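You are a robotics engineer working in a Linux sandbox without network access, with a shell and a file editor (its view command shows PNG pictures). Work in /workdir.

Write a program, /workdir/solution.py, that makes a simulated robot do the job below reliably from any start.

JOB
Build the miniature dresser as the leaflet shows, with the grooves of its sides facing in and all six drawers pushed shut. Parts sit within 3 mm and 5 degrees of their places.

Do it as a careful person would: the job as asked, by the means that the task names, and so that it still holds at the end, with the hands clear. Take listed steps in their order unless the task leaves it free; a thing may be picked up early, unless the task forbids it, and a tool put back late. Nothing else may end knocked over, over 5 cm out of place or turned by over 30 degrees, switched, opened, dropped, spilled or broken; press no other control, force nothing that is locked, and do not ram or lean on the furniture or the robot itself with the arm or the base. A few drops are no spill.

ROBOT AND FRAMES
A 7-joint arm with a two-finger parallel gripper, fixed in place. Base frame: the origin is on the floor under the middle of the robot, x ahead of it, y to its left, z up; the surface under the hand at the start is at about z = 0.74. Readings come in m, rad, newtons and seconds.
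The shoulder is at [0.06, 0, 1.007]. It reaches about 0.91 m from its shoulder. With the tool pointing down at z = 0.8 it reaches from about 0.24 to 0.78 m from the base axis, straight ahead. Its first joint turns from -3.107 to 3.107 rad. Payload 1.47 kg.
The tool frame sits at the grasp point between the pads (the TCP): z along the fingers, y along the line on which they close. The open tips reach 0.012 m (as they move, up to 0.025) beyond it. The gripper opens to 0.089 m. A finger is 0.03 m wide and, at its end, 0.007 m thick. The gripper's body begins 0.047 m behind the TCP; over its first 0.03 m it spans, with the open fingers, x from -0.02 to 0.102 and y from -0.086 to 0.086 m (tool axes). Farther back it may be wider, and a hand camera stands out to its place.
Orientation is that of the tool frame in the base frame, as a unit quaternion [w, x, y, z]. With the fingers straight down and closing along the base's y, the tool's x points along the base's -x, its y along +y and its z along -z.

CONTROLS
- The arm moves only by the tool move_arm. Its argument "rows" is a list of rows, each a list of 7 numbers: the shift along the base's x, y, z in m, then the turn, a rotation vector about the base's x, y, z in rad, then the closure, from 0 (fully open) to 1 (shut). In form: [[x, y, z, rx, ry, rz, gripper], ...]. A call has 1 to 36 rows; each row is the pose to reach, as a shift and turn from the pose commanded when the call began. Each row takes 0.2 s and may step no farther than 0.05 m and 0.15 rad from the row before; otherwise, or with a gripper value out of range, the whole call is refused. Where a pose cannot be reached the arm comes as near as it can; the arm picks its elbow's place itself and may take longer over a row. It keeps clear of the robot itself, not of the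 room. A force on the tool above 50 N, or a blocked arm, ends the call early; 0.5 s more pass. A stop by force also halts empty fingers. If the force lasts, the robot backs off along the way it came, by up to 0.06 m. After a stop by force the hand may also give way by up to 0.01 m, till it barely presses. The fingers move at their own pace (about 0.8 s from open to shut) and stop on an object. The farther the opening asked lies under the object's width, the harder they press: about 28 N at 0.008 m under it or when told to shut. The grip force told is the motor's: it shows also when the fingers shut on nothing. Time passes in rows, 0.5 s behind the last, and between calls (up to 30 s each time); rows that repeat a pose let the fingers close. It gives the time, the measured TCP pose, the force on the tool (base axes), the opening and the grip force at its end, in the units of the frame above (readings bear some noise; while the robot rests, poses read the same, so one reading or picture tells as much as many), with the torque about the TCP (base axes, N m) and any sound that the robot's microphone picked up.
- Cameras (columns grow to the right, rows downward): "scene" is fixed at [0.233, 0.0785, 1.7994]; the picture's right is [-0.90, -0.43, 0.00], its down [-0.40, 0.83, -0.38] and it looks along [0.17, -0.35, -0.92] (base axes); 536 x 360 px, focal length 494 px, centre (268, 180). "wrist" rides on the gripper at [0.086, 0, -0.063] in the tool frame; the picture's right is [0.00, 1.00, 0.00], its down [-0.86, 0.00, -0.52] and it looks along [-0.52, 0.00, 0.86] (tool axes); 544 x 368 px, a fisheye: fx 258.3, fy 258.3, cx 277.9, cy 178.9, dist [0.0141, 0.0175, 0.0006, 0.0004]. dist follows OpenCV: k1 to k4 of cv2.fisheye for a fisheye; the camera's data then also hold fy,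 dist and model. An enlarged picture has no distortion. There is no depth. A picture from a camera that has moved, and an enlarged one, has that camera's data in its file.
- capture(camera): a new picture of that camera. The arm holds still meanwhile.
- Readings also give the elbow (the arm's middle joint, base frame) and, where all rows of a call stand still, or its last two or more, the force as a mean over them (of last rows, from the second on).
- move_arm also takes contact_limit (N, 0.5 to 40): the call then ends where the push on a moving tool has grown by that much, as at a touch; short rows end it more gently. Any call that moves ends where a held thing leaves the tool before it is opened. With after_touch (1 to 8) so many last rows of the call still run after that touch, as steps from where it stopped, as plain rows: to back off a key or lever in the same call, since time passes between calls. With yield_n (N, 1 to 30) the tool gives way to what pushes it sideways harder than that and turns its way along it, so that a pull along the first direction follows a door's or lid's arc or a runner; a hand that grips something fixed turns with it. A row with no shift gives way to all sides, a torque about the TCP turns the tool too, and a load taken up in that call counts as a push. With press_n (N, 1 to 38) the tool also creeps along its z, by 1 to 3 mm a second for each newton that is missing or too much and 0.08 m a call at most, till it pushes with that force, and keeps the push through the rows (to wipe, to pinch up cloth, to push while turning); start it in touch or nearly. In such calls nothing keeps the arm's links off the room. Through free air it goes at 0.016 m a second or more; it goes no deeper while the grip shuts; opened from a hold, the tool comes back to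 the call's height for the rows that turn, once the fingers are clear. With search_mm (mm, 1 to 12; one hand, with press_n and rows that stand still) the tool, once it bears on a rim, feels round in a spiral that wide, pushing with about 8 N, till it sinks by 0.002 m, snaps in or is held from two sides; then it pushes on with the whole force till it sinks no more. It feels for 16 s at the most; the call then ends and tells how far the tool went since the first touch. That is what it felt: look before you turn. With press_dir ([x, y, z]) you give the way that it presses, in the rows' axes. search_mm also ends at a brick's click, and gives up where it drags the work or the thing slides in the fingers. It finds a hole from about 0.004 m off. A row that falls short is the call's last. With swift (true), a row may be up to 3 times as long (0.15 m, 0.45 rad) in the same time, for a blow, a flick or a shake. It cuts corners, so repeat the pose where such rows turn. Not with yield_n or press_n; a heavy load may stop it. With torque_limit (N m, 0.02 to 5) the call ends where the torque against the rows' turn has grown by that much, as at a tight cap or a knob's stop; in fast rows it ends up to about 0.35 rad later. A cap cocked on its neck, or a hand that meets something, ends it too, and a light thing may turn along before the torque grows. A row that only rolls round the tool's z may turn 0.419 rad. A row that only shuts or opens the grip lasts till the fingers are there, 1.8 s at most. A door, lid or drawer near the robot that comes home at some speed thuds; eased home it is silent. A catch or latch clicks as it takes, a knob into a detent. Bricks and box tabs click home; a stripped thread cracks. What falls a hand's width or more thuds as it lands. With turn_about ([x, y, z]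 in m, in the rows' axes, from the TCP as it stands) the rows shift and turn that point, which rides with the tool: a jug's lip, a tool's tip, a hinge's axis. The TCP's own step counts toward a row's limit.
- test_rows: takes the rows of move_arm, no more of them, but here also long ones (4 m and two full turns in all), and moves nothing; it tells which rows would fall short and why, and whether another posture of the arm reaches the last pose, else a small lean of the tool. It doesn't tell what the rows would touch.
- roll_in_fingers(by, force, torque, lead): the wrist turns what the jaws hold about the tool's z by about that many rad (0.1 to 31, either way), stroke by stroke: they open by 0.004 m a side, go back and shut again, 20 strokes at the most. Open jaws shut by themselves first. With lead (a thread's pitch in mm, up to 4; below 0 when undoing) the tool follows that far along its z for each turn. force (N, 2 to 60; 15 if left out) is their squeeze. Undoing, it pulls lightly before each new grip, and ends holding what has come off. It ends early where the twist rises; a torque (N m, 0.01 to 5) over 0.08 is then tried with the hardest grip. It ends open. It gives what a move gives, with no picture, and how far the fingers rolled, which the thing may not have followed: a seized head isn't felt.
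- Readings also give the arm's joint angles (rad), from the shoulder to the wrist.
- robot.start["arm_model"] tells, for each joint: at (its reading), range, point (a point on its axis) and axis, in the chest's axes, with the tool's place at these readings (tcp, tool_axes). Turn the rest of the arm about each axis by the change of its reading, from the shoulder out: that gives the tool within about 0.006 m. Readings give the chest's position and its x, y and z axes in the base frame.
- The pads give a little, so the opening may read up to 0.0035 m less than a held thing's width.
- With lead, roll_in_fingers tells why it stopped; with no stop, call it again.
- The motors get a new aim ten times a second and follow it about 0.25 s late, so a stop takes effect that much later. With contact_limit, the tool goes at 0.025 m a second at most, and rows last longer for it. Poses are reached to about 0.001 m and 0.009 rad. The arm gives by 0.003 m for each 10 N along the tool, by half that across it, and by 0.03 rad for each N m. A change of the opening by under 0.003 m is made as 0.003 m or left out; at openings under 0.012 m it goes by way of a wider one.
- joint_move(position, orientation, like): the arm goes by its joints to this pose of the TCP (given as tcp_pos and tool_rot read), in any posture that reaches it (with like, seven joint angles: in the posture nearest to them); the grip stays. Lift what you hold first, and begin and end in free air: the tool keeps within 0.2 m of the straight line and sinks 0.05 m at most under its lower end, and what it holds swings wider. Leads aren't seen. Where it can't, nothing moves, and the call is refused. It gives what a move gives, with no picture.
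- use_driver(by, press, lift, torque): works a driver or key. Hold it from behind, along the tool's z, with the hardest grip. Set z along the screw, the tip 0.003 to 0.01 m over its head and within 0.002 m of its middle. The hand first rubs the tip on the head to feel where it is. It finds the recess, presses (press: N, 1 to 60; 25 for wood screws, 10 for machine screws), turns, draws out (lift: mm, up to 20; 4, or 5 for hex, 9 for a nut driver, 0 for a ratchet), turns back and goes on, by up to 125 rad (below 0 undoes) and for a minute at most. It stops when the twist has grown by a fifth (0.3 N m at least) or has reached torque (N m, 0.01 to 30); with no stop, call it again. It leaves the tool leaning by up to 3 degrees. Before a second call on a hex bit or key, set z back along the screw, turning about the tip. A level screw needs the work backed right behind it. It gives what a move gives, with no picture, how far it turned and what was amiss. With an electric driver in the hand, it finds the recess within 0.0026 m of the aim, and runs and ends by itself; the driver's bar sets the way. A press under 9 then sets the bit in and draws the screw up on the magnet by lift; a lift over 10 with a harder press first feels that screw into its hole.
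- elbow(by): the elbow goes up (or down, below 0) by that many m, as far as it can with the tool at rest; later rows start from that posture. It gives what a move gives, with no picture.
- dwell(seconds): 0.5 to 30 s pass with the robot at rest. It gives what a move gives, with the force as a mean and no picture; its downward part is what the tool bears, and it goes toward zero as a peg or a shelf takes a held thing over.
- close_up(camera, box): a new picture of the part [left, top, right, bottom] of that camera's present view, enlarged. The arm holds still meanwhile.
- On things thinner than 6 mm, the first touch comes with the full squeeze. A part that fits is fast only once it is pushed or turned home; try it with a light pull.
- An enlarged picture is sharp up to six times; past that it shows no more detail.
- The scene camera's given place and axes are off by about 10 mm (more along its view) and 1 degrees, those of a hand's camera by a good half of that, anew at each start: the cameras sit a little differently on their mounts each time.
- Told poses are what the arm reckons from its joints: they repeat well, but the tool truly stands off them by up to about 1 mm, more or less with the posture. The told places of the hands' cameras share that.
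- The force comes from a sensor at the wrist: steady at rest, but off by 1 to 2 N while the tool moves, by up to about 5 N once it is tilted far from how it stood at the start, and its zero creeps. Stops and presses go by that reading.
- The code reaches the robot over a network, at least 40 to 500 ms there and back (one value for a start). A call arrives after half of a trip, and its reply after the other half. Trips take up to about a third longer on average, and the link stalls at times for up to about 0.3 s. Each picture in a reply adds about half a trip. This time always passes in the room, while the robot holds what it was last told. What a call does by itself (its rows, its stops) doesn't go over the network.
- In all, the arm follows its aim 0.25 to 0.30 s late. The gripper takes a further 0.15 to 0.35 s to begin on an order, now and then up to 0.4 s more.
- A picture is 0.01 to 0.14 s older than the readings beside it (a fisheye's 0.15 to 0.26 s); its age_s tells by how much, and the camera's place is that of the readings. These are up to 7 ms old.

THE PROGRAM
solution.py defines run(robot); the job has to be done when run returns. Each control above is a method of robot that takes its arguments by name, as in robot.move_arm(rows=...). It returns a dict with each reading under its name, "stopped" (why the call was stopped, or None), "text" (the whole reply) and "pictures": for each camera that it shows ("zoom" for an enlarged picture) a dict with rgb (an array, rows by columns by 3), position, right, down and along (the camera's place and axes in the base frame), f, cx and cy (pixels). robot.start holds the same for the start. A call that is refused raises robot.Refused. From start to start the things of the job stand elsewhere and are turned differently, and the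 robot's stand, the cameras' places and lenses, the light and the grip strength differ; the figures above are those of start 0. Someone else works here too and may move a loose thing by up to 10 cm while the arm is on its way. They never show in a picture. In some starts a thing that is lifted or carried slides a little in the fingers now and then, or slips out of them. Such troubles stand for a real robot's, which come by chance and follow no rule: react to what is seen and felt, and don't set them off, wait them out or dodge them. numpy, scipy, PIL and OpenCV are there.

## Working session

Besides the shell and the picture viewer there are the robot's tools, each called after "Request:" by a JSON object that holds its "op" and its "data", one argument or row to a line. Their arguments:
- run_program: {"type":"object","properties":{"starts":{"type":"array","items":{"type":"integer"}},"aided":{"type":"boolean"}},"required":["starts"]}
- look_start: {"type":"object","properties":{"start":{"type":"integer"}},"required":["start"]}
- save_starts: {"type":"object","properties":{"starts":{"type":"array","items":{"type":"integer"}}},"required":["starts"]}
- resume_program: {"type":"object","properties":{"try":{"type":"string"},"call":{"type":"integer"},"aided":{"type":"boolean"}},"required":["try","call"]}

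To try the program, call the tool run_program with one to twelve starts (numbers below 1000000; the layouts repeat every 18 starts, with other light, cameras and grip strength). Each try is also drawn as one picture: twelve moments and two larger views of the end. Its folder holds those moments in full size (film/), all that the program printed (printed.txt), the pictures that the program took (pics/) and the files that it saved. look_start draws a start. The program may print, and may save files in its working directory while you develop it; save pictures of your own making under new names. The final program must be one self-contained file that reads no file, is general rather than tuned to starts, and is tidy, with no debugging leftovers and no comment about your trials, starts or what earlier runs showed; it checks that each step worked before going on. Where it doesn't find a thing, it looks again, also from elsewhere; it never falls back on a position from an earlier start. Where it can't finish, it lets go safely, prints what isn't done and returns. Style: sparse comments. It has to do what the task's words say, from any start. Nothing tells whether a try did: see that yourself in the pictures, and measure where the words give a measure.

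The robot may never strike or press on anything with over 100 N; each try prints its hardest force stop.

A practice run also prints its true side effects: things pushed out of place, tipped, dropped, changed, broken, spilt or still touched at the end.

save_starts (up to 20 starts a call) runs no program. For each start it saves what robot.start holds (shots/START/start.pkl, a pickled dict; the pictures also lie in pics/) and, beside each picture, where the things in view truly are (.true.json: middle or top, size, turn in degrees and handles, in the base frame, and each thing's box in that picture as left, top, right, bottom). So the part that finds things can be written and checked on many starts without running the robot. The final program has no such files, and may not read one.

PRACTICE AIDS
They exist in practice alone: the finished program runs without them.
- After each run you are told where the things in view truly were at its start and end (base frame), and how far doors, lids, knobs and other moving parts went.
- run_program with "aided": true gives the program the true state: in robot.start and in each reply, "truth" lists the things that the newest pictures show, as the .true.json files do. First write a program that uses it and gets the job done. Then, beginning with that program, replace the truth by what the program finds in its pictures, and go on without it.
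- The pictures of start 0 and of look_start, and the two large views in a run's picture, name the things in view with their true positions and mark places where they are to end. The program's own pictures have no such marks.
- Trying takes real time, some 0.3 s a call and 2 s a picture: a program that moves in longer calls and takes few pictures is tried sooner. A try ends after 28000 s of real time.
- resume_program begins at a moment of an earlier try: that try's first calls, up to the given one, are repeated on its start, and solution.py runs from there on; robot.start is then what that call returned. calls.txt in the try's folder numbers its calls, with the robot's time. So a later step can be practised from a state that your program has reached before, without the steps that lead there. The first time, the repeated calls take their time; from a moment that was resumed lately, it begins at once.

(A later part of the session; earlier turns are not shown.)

```bash
cd /workdir; ls; wc -l src/*.py; cat src/10_geom.py src/20_parts.py src/25_kinds.py
```

```text
dev
mk.sh
pics
runs
shots
solution.py
src
start0
tmp
  161 src/10_geom.py
   78 src/20_parts.py
  111 src/25_kinds.py
  173 src/30_vision.py
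  104 src/35_search.py
  161 src/40_arm.py
  165 src/50_bench.py
  169 src/60_scout.py
  145 src/65_plan.py
  237 src/70_job.py
 1504 total
"""Builds the miniature dresser: finds each part in pictures, fits it by sight and touch, and checks it."""
import collections
import copy
import itertools

import cv2
import numpy as np
from scipy.optimize import least_squares
from scipy.spatial import ConvexHull, cKDTree
from scipy.spatial.transform import Rotation
from scipy.stats import theilslopes

MM = 0.001
DEG = np.pi / 180
inv = np.linalg.inv
norm = np.linalg.norm


# ---------------------------------------------------------------- frames

def frame(rot=None, pos=(0, 0, 0)):
    m = np.eye(4)
    if rot is not None:
        m[:3, :3] = rot
    m[:3, 3] = pos
    return m


def shift(x=0.0, y=0.0, z=0.0):
    """A translation given in mm."""
    return frame(pos=(x * MM, y * MM, z * MM))


def turn(axis, degrees):
    return frame(Rotation.from_euler(axis, degrees, degrees=True).as_matrix())


def twist(d):
    return frame(cv2.Rodrigues(np.array(d[3:6], float))[0], d[:3])


def rotvec(m):
    return Rotation.from_matrix(m[:3, :3]).as_rotvec()


def apply(m, points):
    return points @ m[:3, :3].T + m[:3, 3]


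def gap(a, b):
    """Distance (mm) and angle (degrees) between two poses."""
    d = inv(a) @ b
    return norm(d[:3, 3]) / MM, norm(rotvec(d)) / DEG


def level(m):
    return frame(pos=m[:3, 3]) @ turn("z", np.arctan2(m[1, 0], m[0, 0]) / DEG)


def spread(*values):
    """Three lengths in mm and three angles in degrees, as a vector in m and rad."""
    return np.array(values, float) * np.repeat([MM, DEG], 3)


# ---------------------------------------------------------------- solids

class Solid:
    """A convex solid through rectangular sections (place along the axis, then the two other ranges; mm)."""

    def __init__(self, axis, *sections):
        rings = np.array([[np.insert([u[i], v[j]], axis, at) for i, j in ((0, 0), (1, 0), (1, 1), (0, 1))]
                          for at, u, v in sections], float) * MM
        self.points = rings.reshape(-1, 3)
        self.edges = np.array([(r[i - 1], r[i]) for r in rings for i in range(4)]
                              + [(a[i], b[i]) for a, b in zip(rings, rings[1:]) for i in range(4)])
        self.planes = np.unique(ConvexHull(self.points).equations.round(7), axis=0)

    def depth(self, points):
        """Negative inside; outside it is a lower bound of the distance."""
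        return (points @ self.planes[:, :3].T + self.planes[:, 3]).max(axis=-1)

    def span(self, eye, points, grow):
        """Where each ray from the eye (0) to its point (1) enters and leaves the solid."""
        room = grow - self.planes[:, :3] @ eye - self.planes[:, 3]
        rate = (points - eye) @ self.planes[:, :3].T
        t = room / np.where(np.abs(rate) < 1e-12, 1e-12, rate)
        return np.where(rate <= -1e-12, t, 0).max(axis=1), np.where(rate > -1e-12, t, 1).min(axis=1).clip(None, 1)


def pm(width, middle=0.0):
    return middle - width / 2, middle + width / 2


def box(x, y, z):
    return Solid(2, (z[0], x, y), (z[1], x, y))


class Body:
    """Convex solids less holes."""

    def __init__(self, solids, holes=()):
        self.solids, self.holes = list(solids), list(holes)
        self.corners = np.vstack([s.points for s in self.solids])
        self.low, self.high = self.corners.min(axis=0), self.corners.max(axis=0)
        self.middle = (self.low + self.high) / 2
        self.radius = norm(self.corners - self.middle, axis=1).max()

    def distance(self, points):
        """A lower bound of the points' least distance from the solids, in mm."""
        near = points[((points > self.low - 0.03) & (points < self.high + 0.03)).all(axis=1)]
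        return min(30.0, *(s.depth(near).min() / MM for s in self.solids)) if len(near) else 30.0

    def contains(self, points):
        inside = np.any([s.depth(points) < 1e-7 for s in self.solids], axis=0)
        for hole in self.holes:
            inside &= hole.depth(points) > 1e-6
        return inside

    def hides(self, eye, points):
        """Which points this body hides from the eye (all in its own frame)."""
        hidden = np.zeros(len(points), bool)
        cuts = [h.span(eye, points, 0.05 * MM) for h in self.holes]
        for solid in self.solids:
            a, b = solid.span(eye, points, -0.05 * MM)
            inside = b - a
            for c, d in cuts:
                inside = inside - (np.minimum(b, d) - np.maximum(a, c)).clip(0)
            hidden |= inside > 1e-4
        return hidden


class Shape(Body):
    """A body with short edge pieces for matching against pictures, and surface points for clearance."""

    def __init__(self, solids, holes=()):
        super().__init__(solids, holes)
        segments = np.vstack([s.edges for s in self.solids + self.holes])
        lengths = norm(segments[:, 1] - segments[:, 0], axis=1)
        counts = np.ceil(lengths / MM - 1e-6).astype(int)
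        edge = np.repeat(np.arange(len(counts)), counts)
        rank = np.concatenate([np.arange(n) for n in counts])
        share = (rank + 0.5) / counts[edge]
        along = (segments[edge, 1] - segments[edge, 0]) / lengths[edge, None]
        points = segments[edge, 0] + along * (share * lengths[edge])[:, None]
        u = np.cross(along, [0.36, 0.48, 0.8])
        u /= norm(u, axis=1)[:, None]
        angles = np.arange(32) * np.pi / 16 + 0.05
        around = u[:, None] * np.cos(angles)[:, None] + np.cross(along, u)[:, None] * np.sin(angles)[:, None]
        wood = self.contains(points[:, None] + 0.08 * MM * around)
        bend = np.abs(wood.mean(axis=1) - 0.5) * 360
        keep = (bend > 15) & (bend < 170)
        keep &= np.isin(np.arange(len(keep)), np.unique(points.round(6), axis=0, return_index=True)[1])
        self.points, self.along, self.around, self.wood = points[keep], along[keep], around[keep], wood[keep]
        self.rank, self.bend = (rank - counts[edge] // 2)[keep], bend[keep]
        grid = np.stack(np.meshgrid(*(np.linspace(a, b, 2 + int((b - a) / (6 * MM)))
                                      for a, b in zip(self.low, self.high))), axis=-1).reshape(-1, 3)
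        self.skin = np.vstack([self.corners, self.points[self.rank % 4 == 0], grid[self.contains(grid)]])
        core = np.random.default_rng(0).uniform(self.low + 1.5 * MM, self.high - 1.5 * MM, (400, 3))
        self.core = core[self.contains(core)][:120]


# ---------------------------------------------------------------- the kit and the hand (mm)
# The dresser's frame lies in the middle of the base's top: x to the right, y to the back, z up.

WORKTOP, BOARD, TABLE, ABOVE_ALL = 740.0, -20.0, -29.0, 105.0
STANDOFF = 60.0
HEIGHT, GROOVES, GROOVE = 90.2, (29.5, 61.2), 5.1
DOWN = frame([[0, -1, 0], [-1, 0, 0], [0, 0, -1]])
CAMERA = frame([[0, -0.856, -0.517], [1, 0, 0], [0, -0.517, 0.856]], (0.086, 0, -0.063))


def panel(thick, faces):
    return Shape([box(pm(thick), pm(48), (0, HEIGHT)),
                  Solid(2, (-12.8, pm(thick - 4), pm(28)), (-9.8, pm(thick), pm(32)), (0, pm(thick), pm(32))),
                  Solid(2, (HEIGHT, pm(thick), pm(20)), (HEIGHT + 7, pm(thick), pm(20)),
                        (HEIGHT + 10, pm(thick - 4), pm(16)))],
                 [box(pm(3, s * (thick - 3) / 2), pm(48), pm(GROOVE, z)) for s in faces for z in GROOVES])


def rail():
    xs = np.linspace(-62, 62, 13)
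    tops = 16.4 + 4.6 * np.cos(xs * np.pi / 62)
    return Shape([Solid(0, (a, pm(5), (0, h)), (b, pm(5), (0, k))) for a, b, h, k in zip(xs, xs[1:], tops, tops[1:])]
                 + [Solid(2, (-8, pm(11.4, x), pm(2.4)), (-6, pm(14, x), pm(5)), (0, pm(14, x), pm(5)))
                    for x in (-31, 31)])


MORTISES = ((-61, 8.5), (0, 10.5), (61, 8.5))
BASE = Shape([box(pm(148), pm(66), (BOARD, 0))],
             [box(pm(w, x), pm(32.5, -3), (-14, 0)) for x, w in MORTISES] + [box(pm(130.6), pm(4.5, 23.6), (-12, 0))])
SIDE, DIVIDER, RAIL = panel(8, [1]), panel(10, [-1, 1]), rail()
BACK = Shape([Solid(2, (0, pm(128.3), pm(2.3)), (1.6, pm(130), pm(4)), (100.4, pm(130), pm(4)),
                    (102, pm(130), pm(2.3)))])
TOP = Shape([box(pm(144), pm(58), (0, 9))],
            [box(pm(w, x), pm(20.5, -2), (0, 9)) for x, w in MORTISES]
            + [box(pm(14.5, x), pm(5.5, 19), (0, 9)) for x in (-31, 31)])
SHELF = Shape([Solid(1, (-24, pm(55), pm(2.1)), (-22.2, pm(57.4), pm(4.5)), (22.2, pm(57.4), pm(4.5)),
                     (24, pm(55), pm(2.1)))])
DRAWER = Shape([Solid(1, (-24, pm(51), (0, 26)), (21.75, pm(51), (0, 26)), (24, pm(48), (1.5, 24.5)))],
               [box(pm(45), (-19.1, 19.4), (3, 26))])
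KNOB = Shape([box(pm(8), (-32, -24), pm(8, 13))])
DECK = box(pm(846), (-222, 99), (TABLE, BOARD))


def leaflet(left, right, foot):
    """The room that the leaflet takes up as it leans back on its stand."""
    return Solid(2, (TABLE, (left, right), (foot, foot + 210)), (275, (left, right), (foot + 165, foot + 210)))


def tip(opening):
    """How far the fingertips reach beyond the TCP at this opening."""
    return np.sqrt(55 ** 2 - (opening / 2 - 9) ** 2) - 30


class Hand(Body):
    """Fingers, gripper, camera and wrist at one opening, in the tool's frame."""

    made = {}

    def __init__(self, opening):
        end, solids = tip(opening), []
        for s in (-1, 1):
            def out(a, b):
                return sorted((s * (opening / 2 + a), s * (opening / 2 + b)))
            solids += [box(pm(30), out(0, 7), (end - 20, end)), box(pm(30), out(0, 13), (end - 42, end - 20)),
                       box(pm(36), out(2, 19), (-50, end - 39)), box(pm(24), out(2, 34), (-62, end - 52))]
        self.fingers = Body(solids)
        super().__init__(solids + [box(pm(40), pm(max(110, opening + 84)), (-77, -47)),
                                   box((20, 102), pm(44), (-90, -47)), box(pm(84), pm(120), (-150, -77)),
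                                   box(pm(130), pm(130), (-320, -150))])

    @classmethod
    def at(cls, opening):
        key = round(opening)
        if key not in cls.made:
            cls.made[key] = cls(key)
        return cls.made[key]


class Grasp:
    """A hold on a part: the tool's pose in the part's frame, and the width between the pads."""

    def __init__(self, pose, width, cost=0.0):
        self.pose, self.width, self.cost = pose, width, cost


def pinch(pads, side, lean, width, cost):
    """A grasp from the middle of the pads, the camera's side (0 is the front) and the lean towards it."""
    return Grasp(shift(*pads) @ turn("z", side) @ DOWN @ turn("y", -lean) @ shift(z=10 - tip(width)), width, cost)


def handles(shape):
    """Grasps all round a small part, for moving it to a better place."""
    size, found = (shape.high - shape.low) / MM, []
    for side, lean in itertools.product((0, 90, 180, 270), (0, 20, -20, 45, -45, 135, -135)):
        width, depth = size[:2] if side % 180 == 0 else size[1::-1]
        corner = [0, -np.sign(lean) * (depth / 2 - 9) * (abs(lean) > 20), np.sign(90 - abs(lean)) * (size[2] / 2 - 6)]
        if width < 70:
            found.append(pinch(shape.middle / MM + apply(turn("z", side), corner), side, lean, width, abs(lean) / 45))
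    return found


class Kind:
    """A sort of part: its shape, wood and number, the turns that leave it the same, how it rests and is held."""

    def __init__(self, name, shape, wood, count=0, same="", rests=(), grasps=(), extra=None):
        self.name, self.shape, self.wood, self.count = name, shape, np.array(wood), count
        self.rests, self.grasps = rests, list(grasps)
        self.bulk = Shape(shape.solids + extra.solids, shape.holes) if extra else shape
        self.same = [np.eye(4)] + [self.turned(axis, 180) for axis in same]
        width, depth, _ = shape.high - shape.low
        self.turns = [self.turned("z", yaw) @ self.turned("x", flip) for flip in (0, 180)
                      for yaw in range(0, 360, 90 if abs(width - depth) < 5 * MM else 180)]
        self.twins = [self]

    def turned(self, axis, degrees):
        centre = frame(pos=self.shape.middle)
        return centre @ turn(axis, degrees) @ inv(centre)


# Hues as log(R/G) and log(G/B) less the board's, each with its spread.
RED, DARK, PALE = ((0.42, 0.12), (0.12, 0.16)), ((0.08, -0.08), (0.07, 0.05)), ((0.07, 0.14), (0.1, 0.11))
UPRIGHT, BACK_DOWN, SIDE_DOWN = np.eye(4), turn("x", -90), turn("y", 90)
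BY_EDGES = [pinch((0, 0, HEIGHT - below), side, lean, 48, abs(lean) / 25) for side in (90, 270)
            for lean, below in ((0, 22), (12, 22), (-12, 22), (25, 22), (-25, 22), (45, 12), (-45, 12))]

KINDS = {k.name: k for k in (
    Kind("base", BASE, DARK),
    Kind("side", SIDE, RED, 2, "", [(UPRIGHT, 0), (SIDE_DOWN, 0)], BY_EDGES),
    Kind("divider", DIVIDER, RED, 1, "z", [(UPRIGHT, 0), (SIDE_DOWN, 0)], BY_EDGES),
    Kind("back", BACK, PALE, 1, "xyz", [(turn("x", 3), 0), (BACK_DOWN, 0)],
         [pinch((x, 0, 87), side, lean, 4, abs(lean) / 25 + (x * (180 - side) < 0) / 2)
          for x in (-31, 31) for side in (90, 270) for lean in (0, 12, -12, 22, -22)]),
    Kind("top", TOP, DARK, 1, "y", [(UPRIGHT, 9), (UPRIGHT, 0)],
         [pinch((0, 0, 8), side, lean, 58, abs(lean) / 15) for side in (90, 270) for lean in (0, 10, -10)]),
    Kind("shelf", SHELF, PALE, 4, "xyz", [(UPRIGHT, 9), (UPRIGHT, 0)],
         [pinch((0, -25, 5.3), 0, lean, 57.4, abs(lean - 10) / 10) for lean in (10, 6, 14, 0)]),
    Kind("drawer", DRAWER, PALE, 6, "", [(UPRIGHT, 0), (UPRIGHT, -9), (BACK_DOWN, 0), (turn("x", 180), 0)],
         [pinch((0, -21, z), 0, lean, 51, abs(lean - 15) / 15)
          for lean, z in ((15, 18), (8, 17), (25, 19.5), (35, 20.5))], KNOB),
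    Kind("rail", RAIL, RED, 1, "z", [(UPRIGHT, 0), (BACK_DOWN, 0)],
         [pinch((0, 0, 15), side, lean, 5, abs(lean) / 20) for side in (90, 270) for lean in (0, 12, -12)]))}
KINDS["side"].twins = KINDS["divider"].twins = [KINDS["side"], KINDS["divider"]]
HANDLES = {KINDS[name]: handles(KINDS[name].shape) for name in ("top", "shelf", "drawer")}
HANDLES[KINDS["drawer"]] += [pinch(pads, side + about, lean, wall, 1 + abs(lean) / 45)
                             for pads, side, wall in (((-24, 0, 25), 0, 3), ((24, 0, 25), 0, 3), ((0, 21.7, 25), 90, 4.6))
                             for about in (0, 180) for lean in (0, 18, -18)]


class Slot:
    """Where a part belongs. It engages `stroke` mm before its seat and is let go at one of the `stops`."""

    def __init__(self, name, seat, stroke, stops=(0,), aside=0.0):
        self.name, self.kind, self.seat = name, KINDS[name.split()[-1]], seat
        self.stroke, self.stops, self.slides = stroke, stops, stops[0] > 0
        self.out = np.array([0, -1, 0] if self.slides else [0, 0, 1])
        self.approach = shift(y=aside) @ self.at(stroke + 15)

    def at(self, out):
        return shift(*(self.out * out)) @ self.seat


COLUMNS = (("left", -31), ("right", 31))
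FLOORS = (0.0, *(z + 2.0 for z in GROOVES))
SLOTS = ([Slot("left side", shift(-61, -3), 12.8), Slot("right side", shift(61, -3) @ turn("z", 180), 12.8),
          Slot("divider", shift(0, -3), 12.8), Slot("back", shift(0, 23.6, -12), 12, aside=4),
          Slot("top", shift(0, -1, HEIGHT), 10)]
         + [Slot(f"{tier} {column} shelf", shift(x, -3, z), 48, (17, 23, 28))
            for tier, z in zip(("lower", "upper"), GROOVES) for column, x in COLUMNS]
         + [Slot(f"{tier} {column} drawer", shift(x, -3, z + 0.4), 48, (23, 29))
            for tier, z in zip(("bottom", "middle", "upper"), FLOORS) for column, x in COLUMNS]
         + [Slot("rail", shift(0, 18, HEIGHT + 9), 8)])


class Part:
    def __init__(self, kind, pose):
        self.kind, self.pose, self.slot, self.moves = kind, pose, None, 0

    @property
    def centre(self):
        return apply(self.pose, self.kind.shape.middle)

    @property
    def corners(self):
        return apply(self.pose, self.kind.bulk.corners)

    def shown_in(self, views, share=0.5):
        return [v for v in views if v.within(v.project(self.corners)).mean() > share]
```

```bash
cd /workdir; cat src/30_vision.py src/35_search.py src/40_arm.py
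```

```text
# ---------------------------------------------------------------- pictures

class View:
    """A picture with its camera's pose in the base frame and, for the wrist camera, the tool's."""

    def __init__(self, picture, tool=None, opening=0.0):
        self.rgb, self.tool, self.opening = picture["rgb"], tool, opening
        self.f, self.centre = picture["f"], np.array([picture["cx"], picture["cy"]]) - 0.5
        self.fisheye = np.array(picture["dist"]) if picture.get("model") == "fisheye" else None
        rot = Rotation.from_matrix(np.c_[picture["right"], picture["down"], picture["along"]]).as_matrix()
        self.told = self.pose = frame(rot, picture["position"])
        self.size = np.array(self.rgb.shape[1::-1])
        self.smooth = cv2.GaussianBlur(self.rgb.astype(np.float32), (0, 0), 0.7)

    def mounted(self, error):
        """The camera's pose once the error of its mount (tool frame) is allowed for."""
        return self.tool @ error @ inv(self.tool) @ self.told

    def pixels(self, points):
        """Pixels of points given in the camera's frame."""
        if self.fisheye is None:
            return points[:, :2] / points[:, 2:].clip(1e-3) * self.f + self.centre
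        r = norm(points[:, :2], axis=1).clip(1e-9)
        t = np.arctan2(r, points[:, 2])
        t = t * (1 + sum(k * t ** (2 * i + 2) for i, k in enumerate(self.fisheye)))
        return points[:, :2] * (t / r)[:, None] * self.f + self.centre

    def project(self, points):
        return self.pixels(apply(inv(self.pose), np.atleast_2d(points)))

    def within(self, pixels, margin=3):
        ok = ((pixels > margin) & (pixels < self.size - 1 - margin)).all(axis=-1)
        if self.fisheye is not None:
            ok &= norm(pixels - self.centre, axis=-1) < 1.05 * self.f
        return ok

    def sample(self, pixels):
        flat = pixels.reshape(pixels.shape[0], -1, 2).astype(np.float32)
        colours = cv2.remap(self.smooth, flat, None, cv2.INTER_LINEAR, borderMode=cv2.BORDER_REPLICATE)
        return colours.reshape(*pixels.shape[:-1], 3)


class Trace:
    """The visible edge pieces of a shape in one view, with the picture's edges found across each."""

    def __init__(self, view, shape, seen_from, covers, reach):
        self.view, self.reach = view, reach
        eye = inv(seen_from)[:3, 3]
        pixels = view.pixels(apply(seen_from, shape.points))
        step = view.pixels(apply(seen_from, shape.points + MM * shape.along)) - pixels
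        scale = norm(step, axis=1)
        stride = np.round(7 / scale.clip(0.3)).clip(1).astype(int)
        index = np.flatnonzero((shape.rank % stride == 0) & (scale > 0.25) & view.within(pixels))
        index = index[~shape.hides(eye, shape.points[index])]
        for other, seen in covers:
            back = inv(seen)
            index = index[~other.hides(back[:3, 3], apply(back @ seen_from, shape.points[index]))]
        self.points, self.pixels = shape.points[index], pixels[index]
        self.group = np.abs(shape.along[index]).argmax(axis=1)
        tangent = step[index] / scale[index, None]
        self.normal = tangent[:, ::-1] * [-1, 1]
        beyond = np.einsum("nkd,nd->nk", shape.around[index], self.points - eye).argmax(axis=1)
        outline = ~shape.wood[index, beyond]
        self.weight = np.where(outline, 1.0, np.where(shape.bend[index] > 50, 0.6, 0.3))
        self.weight *= np.where(shape.wood[index].mean(axis=1) > 0.5, 0.4, 1.0)
        apart = self.pixels[:, None] - self.pixels
        in_line = (np.abs((apart * self.normal).sum(axis=2)) < 1.5) & (np.abs(self.normal @ self.normal.T) > 0.97)
        self.weight /= (in_line * (1 - norm(apart, axis=2) / 7).clip(0)).sum(axis=1).clip(1)
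        self.strength = self.place = np.zeros((0, 2 * reach + 1))
        if len(index):
            self.scan(tangent, np.minimum(3.0, 0.5 * (scale * stride)[index]))

    def scan(self, tangent, half):
        offsets = np.arange(-self.reach - 2, self.reach + 3)
        grid = (self.pixels[:, None, None] + offsets[:, None, None] * self.normal[:, None, None]
                + np.linspace(-1, 1, 5)[:, None] * (tangent * half[:, None])[:, None, None])
        colour = self.view.sample(grid).mean(axis=2)
        slope = norm(colour[:, 2:] - colour[:, :-2], axis=2)
        level = (colour[:, 2:] + colour[:, :-2]).mean(axis=2) / 2
        left, mid, right = slope[:, :-2], slope[:, 1:-1], slope[:, 2:]
        contrast = (mid - 1.5).clip(0) / (level[:, 1:-1] + 25)
        peak = (mid > left) & (mid >= right) & self.view.within(grid[:, 2:-2, 2], 1)
        self.strength = peak * contrast ** 2 / (contrast ** 2 + 0.09 ** 2)
        self.place = offsets[2:-2] + peak * 0.5 * (right - left) / (2 * mid - left - right).clip(1e-6)

    def offsets(self, seen_from):
        return ((self.view.pixels(apply(seen_from, self.points)) - self.pixels) * self.normal).sum(axis=1)


class Fit:
    """Fits parameters to pictures. Each sight is (view, shape, parameters -> pose in the camera, covers)."""

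    def __init__(self, sights, sigma, start=None, search=True):
        self.sights, self.sigma = sights, np.asarray(sigma, float)
        self.d = np.zeros(len(self.sigma)) if start is None else np.array(start, float)
        self.support, self.balance, self.evidence, self.count, self.error = 0.0, 0.0, 0.0, 0, self.sigma
        if search and self.trace(None):
            self.search()
            if self.trace(6):
                self.search(0.25)
        for widths in ((2.5, 1.8, 1.3), (1.3, 1.0, 0.8, 0.8)):
            if self.trace(7):
                for width in widths:
                    self.refine(width)

    def trace(self, reach):
        """Looks across the edges as they now lie, and takes their motion as linear in the parameters."""
        traces, rates = [], []
        nudges = 0.01 * np.diag(self.sigma)
        if reach is None:
            if not self.trace(1):
                return False
            reach = int(np.clip(3 * np.percentile(norm(self.rate, axis=1), 90), 6, 90))
        for view, shape, seen_from, covers in self.sights:
            t = Trace(view, shape, seen_from(self.d), covers, reach)
            traces.append(t)
            rates.append(np.transpose([t.offsets(seen_from(self.d + n)) for n in nudges]) * 100)
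        self.traces, self.reach, self.rate, self.at = traces, reach, np.vstack(rates), self.d / self.sigma
        self.strength, self.place = np.vstack([t.strength for t in traces]), np.vstack([t.place for t in traces])
        self.weight, self.group = np.concatenate([t.weight for t in traces]), np.concatenate([t.group for t in traces])
        self.count = len(self.weight)
        return self.count >= 8

    def table(self, width):
        """For each edge piece and offset, how well a picture edge bears it out."""
        best = self.strength.copy()
        for k in range(1, int(2.5 * width) + 1):
            fade = np.exp(-0.5 * (k / width) ** 2)
            best[:, k:] = np.maximum(best[:, k:], fade * self.strength[:, :-k])
            best[:, :-k] = np.maximum(best[:, :-k], fade * self.strength[:, k:])
        return np.pad(best * self.weight[:, None], ((0, 0), (1, 1))).astype(np.float32)

    def search(self, size=1.0):
        """Random search that narrows down on several of its best guesses at once."""
        rng = np.random.default_rng(0)
        rows = np.arange(0, self.count, 1 + self.count // 350)
        rate, n = self.rate[rows], len(self.at)
        gain, axes = np.linalg.eigh(rate.T @ rate / len(rows))
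        pixels = np.sqrt(gain.clip(1e-9))
        width = max(1.0, min(self.reach / 8, size * pixels.max() / 2.5))
        steps = np.minimum(1.3 * size, self.reach / 2 / pixels)
        seeds, each = self.at[None], 6000
        while True:
            guesses = seeds[:, None] + (rng.normal(size=(len(seeds), each, n)) * steps) @ axes.T
            guesses = np.vstack([seeds, guesses.reshape(-1, n)])
            cells = np.rint((guesses - self.at) @ rate.T).astype(int).clip(-self.reach - 1, self.reach + 1)
            score = self.table(width)[rows, cells + self.reach + 1].sum(axis=1) / self.weight[rows].sum()
            order = np.argsort(0.004 * (guesses ** 2).sum(axis=1) - score)[:300]
            seeds = guesses[order[:1]]
            for g in guesses[order]:
                if len(seeds) < 10 and norm((seeds - g) @ axes * pixels, axis=1).min() > 1.5 * width:
                    seeds = np.vstack([seeds, g])
            if width < 0.8:
                break
            steps, each, width = np.minimum(0.7 * size, 0.8 * width / pixels), 350, 0.75 * width
        self.d = seeds[0] * self.sigma

    def refine(self, width):
        x = self.d / self.sigma
        miss = self.place - (self.rate @ (x - self.at))[:, None]
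        vote = self.strength * np.exp(-0.5 * (miss / width) ** 2)
        best = np.arange(self.count), vote.argmax(axis=1)
        self.miss, self.vote = miss[best], vote[best]
        w = self.vote * self.weight / 2.0 ** 2
        information = self.rate.T @ (self.rate * w[:, None]) + np.eye(len(x))
        self.d = (x + np.linalg.solve(information, self.rate.T @ (w * self.miss) - x)) * self.sigma
        self.error = np.sqrt(np.diag(inv(information))) * self.sigma
        self.support = float(self.vote @ self.weight / self.weight.sum())
        self.evidence = float((self.vote - 0.4) @ self.weight)
        votes, totals = (np.bincount(self.group, w, 3) for w in (self.vote * self.weight, self.weight))
        self.balance = float(np.exp(np.log((votes + 0.5) / (totals + 3)).mean()))


# ---------------------------------------------------------------- finding things

def resting(shape, rot, lift=0.0):
    """The pose of a shape that rests with this turn on the board, or this far (mm) above it."""
    x, y, _ = apply(rot, shape.middle)
    return frame(pos=(-x, -y, (BOARD + lift) * MM - apply(rot, shape.corners)[:, 2].min())) @ rot


class Template:
    """A resting shape's edges as seen from above, in three groups by their direction."""

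    LAYER = 4.5

    def __init__(self, shape, rot, lift=0.0):
        self.rest = resting(shape, rot, lift)
        eyes = [apply(inv(self.rest), np.array([0.13 * np.cos(a), 0.13 * np.sin(a), 0.33])) for a in np.arange(8) * 0.785]
        index = np.flatnonzero((shape.rank % (6 if shape.radius > 0.05 else 5) == 0) & (shape.bend > 40))
        seen = np.mean([~shape.hides(eye, shape.points[index]) for eye in eyes], axis=0)
        seen *= np.where(shape.wood[index].mean(axis=1) > 0.5, 0.4, 1.0)
        index, seen = index[seen > 0.3], seen[seen > 0.3]
        points, along = apply(self.rest, shape.points[index]) / MM, shape.along[index] @ rot[:3, :3].T
        self.upright = np.abs(along[:, 2]) > 0.8
        layer = (points[:, 2] - BOARD) / self.LAYER
        self.layer = np.rint(np.where(self.upright, 4 * np.rint(layer / 4), layer)).astype(int)
        self.points, self.angle = points[:, :2], np.arctan2(along[:, 1], along[:, 0])
        self.group = np.abs(along).argmax(axis=1)
        totals = np.bincount(self.group, seen, 3)
        self.weight, self.power = seen / totals[self.group], np.sqrt(totals) / np.sqrt(totals).sum()
        self.radius = norm(self.points, axis=1).max()


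class Chart:
    """The edges of several views laid onto level planes over an area (mm, in the frame `home`)."""

    def __init__(self, views, home, area, pitch=2.0):
        self.views, self.home, self.pitch, self.layers = views, home, pitch, {}
        self.xs, self.ys = (np.arange(a, b, pitch) for a, b in area)
        self.tensors = [self.tensor(view) for view in views]

    def tensor(self, view):
        """For each pixel: how surely it lies on an edge, times the edge's direction; and whether it counts."""
        height = view.pose[2, 3] - self.home[2, 3]
        scale = view.f * MM * max(0.5, -view.pose[2, 2]) / height
        light = np.log(view.smooth + 25)
        gx, gy = (cv2.Sobel(light, cv2.CV_32F, *order, scale=0.25) for order in ((1, 0), (0, 1)))
        tensor = np.dstack([(a * b).mean(axis=2) for a, b in ((gx, gx), (gx, gy), (gy, gy))])
        tensor /= tensor[..., :1] + tensor[..., 2:] + 0.07 ** 2
        tensor = cv2.GaussianBlur(tensor, (0, 0), max(0.4, 0.45 * self.pitch * scale))
        valid = view.within(np.dstack(np.meshgrid(*map(np.arange, view.size)))).astype(np.uint8)
        for solid in Hand.at(view.opening).fingers.solids if view.tool is not None else ():
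            outline = view.project(apply(view.tool, solid.points)).clip(-3000, 3000).astype(np.int32)
            cv2.fillConvexPoly(valid, cv2.convexHull(outline), 0)
        return np.dstack([tensor, cv2.erode(valid, np.ones((7, 7)))]).astype(np.float32)

    def layer(self, index):
        """Evidence at one height: for level edges (two maps, by twice their angle) and for upright ones."""
        if index not in self.layers:
            x, y = np.meshgrid(self.xs, self.ys)
            points = np.stack([x, y, 0 * x + BOARD + index * Template.LAYER], axis=-1) * MM
            total, count = np.zeros((3, *x.shape), np.float32), 0.1
            for view, tensor in zip(self.views, self.tensors):
                pixels = view.project(apply(self.home, points.reshape(-1, 3))).reshape(*x.shape, 2)
                pixels = pixels.clip(-1e4, 1e4).astype(np.float32)
                a, b, c, valid = np.moveaxis(cv2.remap(tensor, pixels, None, cv2.INTER_LINEAR), -1, 0)
                (uy, vy), (ux, vx) = (np.moveaxis(np.gradient(pixels, axis=k), -1, 0) for k in (0, 1))
                xx, xy, yy = (a * p * r + b * (p * s + q * r) + c * q * s
                              for p, q, r, s in ((ux, vx, ux, vx), (ux, vx, uy, vy), (uy, vy, uy, vy)))
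                gain = valid * (a + c) / (xx + yy + 1e-9)
                cos, sin = (yy - xx) * gain, -2 * xy * gain
                eye = apply(inv(self.home), view.pose[:3, 3]) / MM
                ray = 2 * np.arctan2(y - eye[1], x - eye[0])
                total += [cos, sin, cos * np.cos(ray) + sin * np.sin(ray)]
                count = count + valid
            self.layers[index] = (total / count).astype(np.float32)
        return self.layers[index]

    def find(self, template, count):
        """The best places for a template, as (score, pose)."""
        edge = int(template.radius / self.pitch) + 2
        maps = {k: np.pad(self.layer(k), ((0, 0), (edge, edge), (edge, edge))) for k in set(template.layer)}
        rows, columns = len(self.ys), len(self.xs)
        best, yaws = np.full((rows, columns), -1, np.float32), np.zeros((rows, columns))
        for yaw in np.linspace(0, 2 * np.pi, 4 * int(template.radius / self.pitch + 1), endpoint=False):
            rot = np.array([[np.cos(yaw), -np.sin(yaw)], [np.sin(yaw), np.cos(yaw)]])
            cells = np.rint(template.points @ rot.T / self.pitch).astype(int) + edge
            angle = 2 * (template.angle + yaw)
            gains = np.c_[np.cos(angle), np.sin(angle), 0 * angle]
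            gains = np.where(template.upright[:, None], [0, 0, 1], gains) * template.weight[:, None]
            sums = np.zeros((3, rows, columns), np.float32)
            for (i, j), layer, gain, group in zip(cells, template.layer, gains, template.group):
                for k in np.flatnonzero(np.abs(gain) > 0.1 * np.abs(gain).max()):
                    cv2.scaleAdd(maps[layer][k, j:j + rows, i:i + columns], gain[k], sums[group], sums[group])
            score = np.exp(np.tensordot(template.power.astype(np.float32), np.log(sums.clip(0.01)), 1))
            yaws[score > best] = yaw
            best = np.maximum(best, score)
        found = []
        for _ in range(count):
            j, i = np.unravel_index(best.argmax(), best.shape)
            pose = self.home @ shift(self.xs[i], self.ys[j]) @ turn("z", yaws[j, i] / DEG) @ template.rest
            found.append((float(best[j, i]), pose))
            cv2.circle(best, (int(i), int(j)), int(22 / self.pitch), -1, -1)
        return found


# ---------------------------------------------------------------- the arm

class Trouble(Exception):
    """A step didn't work out; the caller looks again and retries."""


class Chain:
    """The arm's kinematics, for choosing postures."""

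    def __init__(self, start):
        model = start["arm_model"]
        chest = frame(np.transpose(start["chest axes"]), start["chest position"])
        self.at, (self.low, self.high) = np.array(model["at"]), np.transpose(model["range"])
        self.points, self.axes = apply(chest, np.array(model["point"])), np.array(model["axis"]) @ chest[:3, :3].T
        self.axes /= norm(self.axes, axis=1)[:, None]
        self.tool = chest @ frame(Rotation.from_matrix(np.transpose(model["tool_axes"])).as_matrix(), model["tcp"])
        self.shoulder = self.points[0]

    def forward(self, joints):
        m, points, axes = np.eye(4), [], []
        for point, axis, angle in zip(self.points, self.axes, joints - self.at):
            points.append(apply(m, point))
            axes.append(m[:3, :3] @ axis)
            rot = cv2.Rodrigues(axis * angle)[0]
            m = m @ frame(rot, point - rot @ point)
        return m @ self.tool, np.array(points), np.array(axes)

    def solve(self, goal, seed, margin=0.1):
        """Joints for the pose, with the elbow as upright as the limits allow; None if out of reach."""
        low, high = self.low + margin, self.high - margin
        low[3] = 0.62
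        q, lean = np.clip(seed, low, high), 0.004 * np.array([0, 0, 1, 0, 0.5, 0, 0])
        for _ in range(40):
            pose, points, axes = self.forward(q)
            miss = np.r_[goal[:3, 3] - pose[:3, 3], 0.3 * cv2.Rodrigues(goal[:3, :3] @ pose[:3, :3].T)[0][:, 0]]
            rates = np.vstack([np.cross(axes, pose[:3, 3] - points).T, 0.3 * axes.T, np.diag(lean)])
            wanted, free = np.r_[miss, -lean * q], np.ones(7, bool)
            for _ in range(3):
                j = rates * free
                d = np.linalg.solve(j.T @ j + 1e-4 * np.eye(7), j.T @ wanted)
                stuck = free & ((q <= low) & (d < 0) | (q >= high) & (d > 0))
                if not stuck.any():
                    break
                free &= ~stuck
            q = np.clip(q + d * min(1.0, 0.5 / max(np.abs(d).max(), 1e-9)), low, high)
            if np.abs(d).max() < 3e-3:
                break
        return q if norm(miss) < 2 * MM and abs(q[2]) < 1.3 else None

    def postures(self, goal):
        wrist = goal[:3, 3] - 0.25 * goal[:3, 2] - self.shoulder
        if norm(wrist) > 0.75:
            return []
        seed = np.array([np.arctan2(wrist[1], wrist[0]), 0, 0, 1.6, 0, 1.5, 0])
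        x = self.forward(seed)[0][:3, :3].T @ goal[:3, 0]
        roll = np.arctan2(x[1], x[0])
        rolls = [roll] if abs(roll) < 2.4 else [roll, roll - np.sign(roll) * 2 * np.pi]
        found = [self.solve(goal, np.r_[seed[:6], r]) for r in rolls]
        return sorted((q for q in found if q is not None), key=lambda q: abs(q[2]) + 0.5 * abs(q[6]))


def between(a, b, share):
    rot = cv2.Rodrigues(rotvec(b @ inv(a)) * share)[0]
    return frame(rot @ a[:3, :3], a[:3, 3] + (b[:3, 3] - a[:3, 3]) * share)


class Arm:
    def __init__(self, robot):
        self.robot, self.chain = robot, Chain(robot.start)
        self.closure, self.mount, self.lens = 0.0, np.eye(4), View(robot.start["pictures"]["wrist"])
        self.read(robot.start)
        self.aim = self.pose

    def read(self, reply):
        w, x, y, z = reply["tool_rot"]
        self.pose = frame(Rotation.from_quat([x, y, z, w]).as_matrix(), reply["tcp_pos"])
        self.opening = reply["gripper_width"] / MM
        self.joints, self.force = np.array(reply["joint angles"]), np.array(reply["wrist_force"])
        self.stopped = reply["stopped"]

    def move(self, *legs, touch=None):
        """Straight moves; a leg is (pose, mm for each row). True if the last pose was reached."""
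        path, last = [], self.aim
        for goal, pace in legs:
            length, angle = gap(last, goal)
            count = max(1, int(np.ceil(max(length / pace, angle / min(8.4, max(1.0, 0.4 * pace))))))
            path += [between(last, goal, (k + 1) / count) for k in range(count)]
            last = goal
        options = {"contact_limit": float(touch)} if touch else {}
        while path:
            part = list(itertools.takewhile(lambda p: gap(self.aim, p)[1] < 150, path[:36]))
            path = path[len(part):]
            rows = [[*(p[:3, 3] - self.aim[:3, 3]), *rotvec(p @ inv(self.aim)), self.closure] for p in part]
            self.read(self.robot.move_arm(rows=np.array(rows).tolist(), **options))
            self.aim = part[-1]
            length, angle = gap(self.aim, self.pose)
            if self.stopped or length > 5 or angle > 2.5:
                self.aim = self.pose
                return False
        return True

    def go(self, goal, pace=30):
        """A straight move through free air, made good once if the arm ends beside its aim."""
        for _ in range(2):
            if not self.move((goal, pace)):
                raise Trouble(f"the arm didn't get there ({self.stopped or 'out of reach'})")
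            length, angle = gap(self.aim, self.pose)
            if length < 1.3 and angle < 0.7:
                return
            self.aim = self.pose

    def grip(self, opening):
        self.closure = float(np.clip(1 - opening / 88.9, 0, 1))
        self.move((self.aim, 1))

    def sweep(self, first, last):
        """The tool's poses on the direct way between two postures, a row apart at the most."""
        poses = [self.chain.forward(first + s * (last - first))[0] for s in np.linspace(0, 1, 21)]
        rows = np.cumsum([0] + [max(np.divide(gap(a, b), (40, 7.6))) for a, b in zip(poses, poses[1:])])
        shares = np.interp(np.linspace(0, rows[-1], int(rows[-1]) + 2), rows, np.linspace(0, 1, 21))
        return [self.chain.forward(first + s * (last - first))[0] for s in shares[1:-1]]

    def repose(self, joints):
        """Takes up the posture that was planned for the present pose, if the arm has strayed from it."""
        if np.abs(joints - self.joints).max() > 0.3:
            x, y, z, w = Rotation.from_matrix(self.aim[:3, :3]).as_quat().tolist()
            try:
                self.read(self.robot.joint_move(position=self.aim[:3, 3].tolist(), orientation=[w, x, y, z],
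                                                like=joints.tolist()))
            except self.robot.Refused:
                return
            if self.stopped:
                self.aim = self.pose

    def view(self, picture):
        view = View(picture, self.pose, self.opening)
        view.pose = view.mounted(self.mount)
        return view

    def settle(self):
        self.read(self.robot.dwell(seconds=0.5))

    def zoom(self, middle, half):
        half = np.minimum(np.clip(half, 46, 170), np.minimum(middle, self.lens.size - middle))
        area = np.rint(np.r_[middle - half, middle + half]).astype(int).tolist()
        return self.view(self.robot.close_up(camera="wrist", box=area)["pictures"]["zoom"])

    def look(self):
        """A wide picture of what lies before the wrist camera."""
        self.settle()
        return self.zoom(self.lens.centre, 135)

    def look_at(self, points, margin=6):
        """An enlarged wrist picture of these points, with a margin in mm."""
        self.settle()
        seen = apply(inv(self.pose @ self.mount @ CAMERA), points)
        pixels = self.lens.pixels(seen).clip([4, 4], self.lens.size - [5, 24])
        return self.zoom((pixels.min(axis=0) + pixels.max(axis=0)) / 2,
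                         np.ptp(pixels, axis=0).max() / 2 + self.lens.f * margin * MM / norm(seen, axis=1).min())
```

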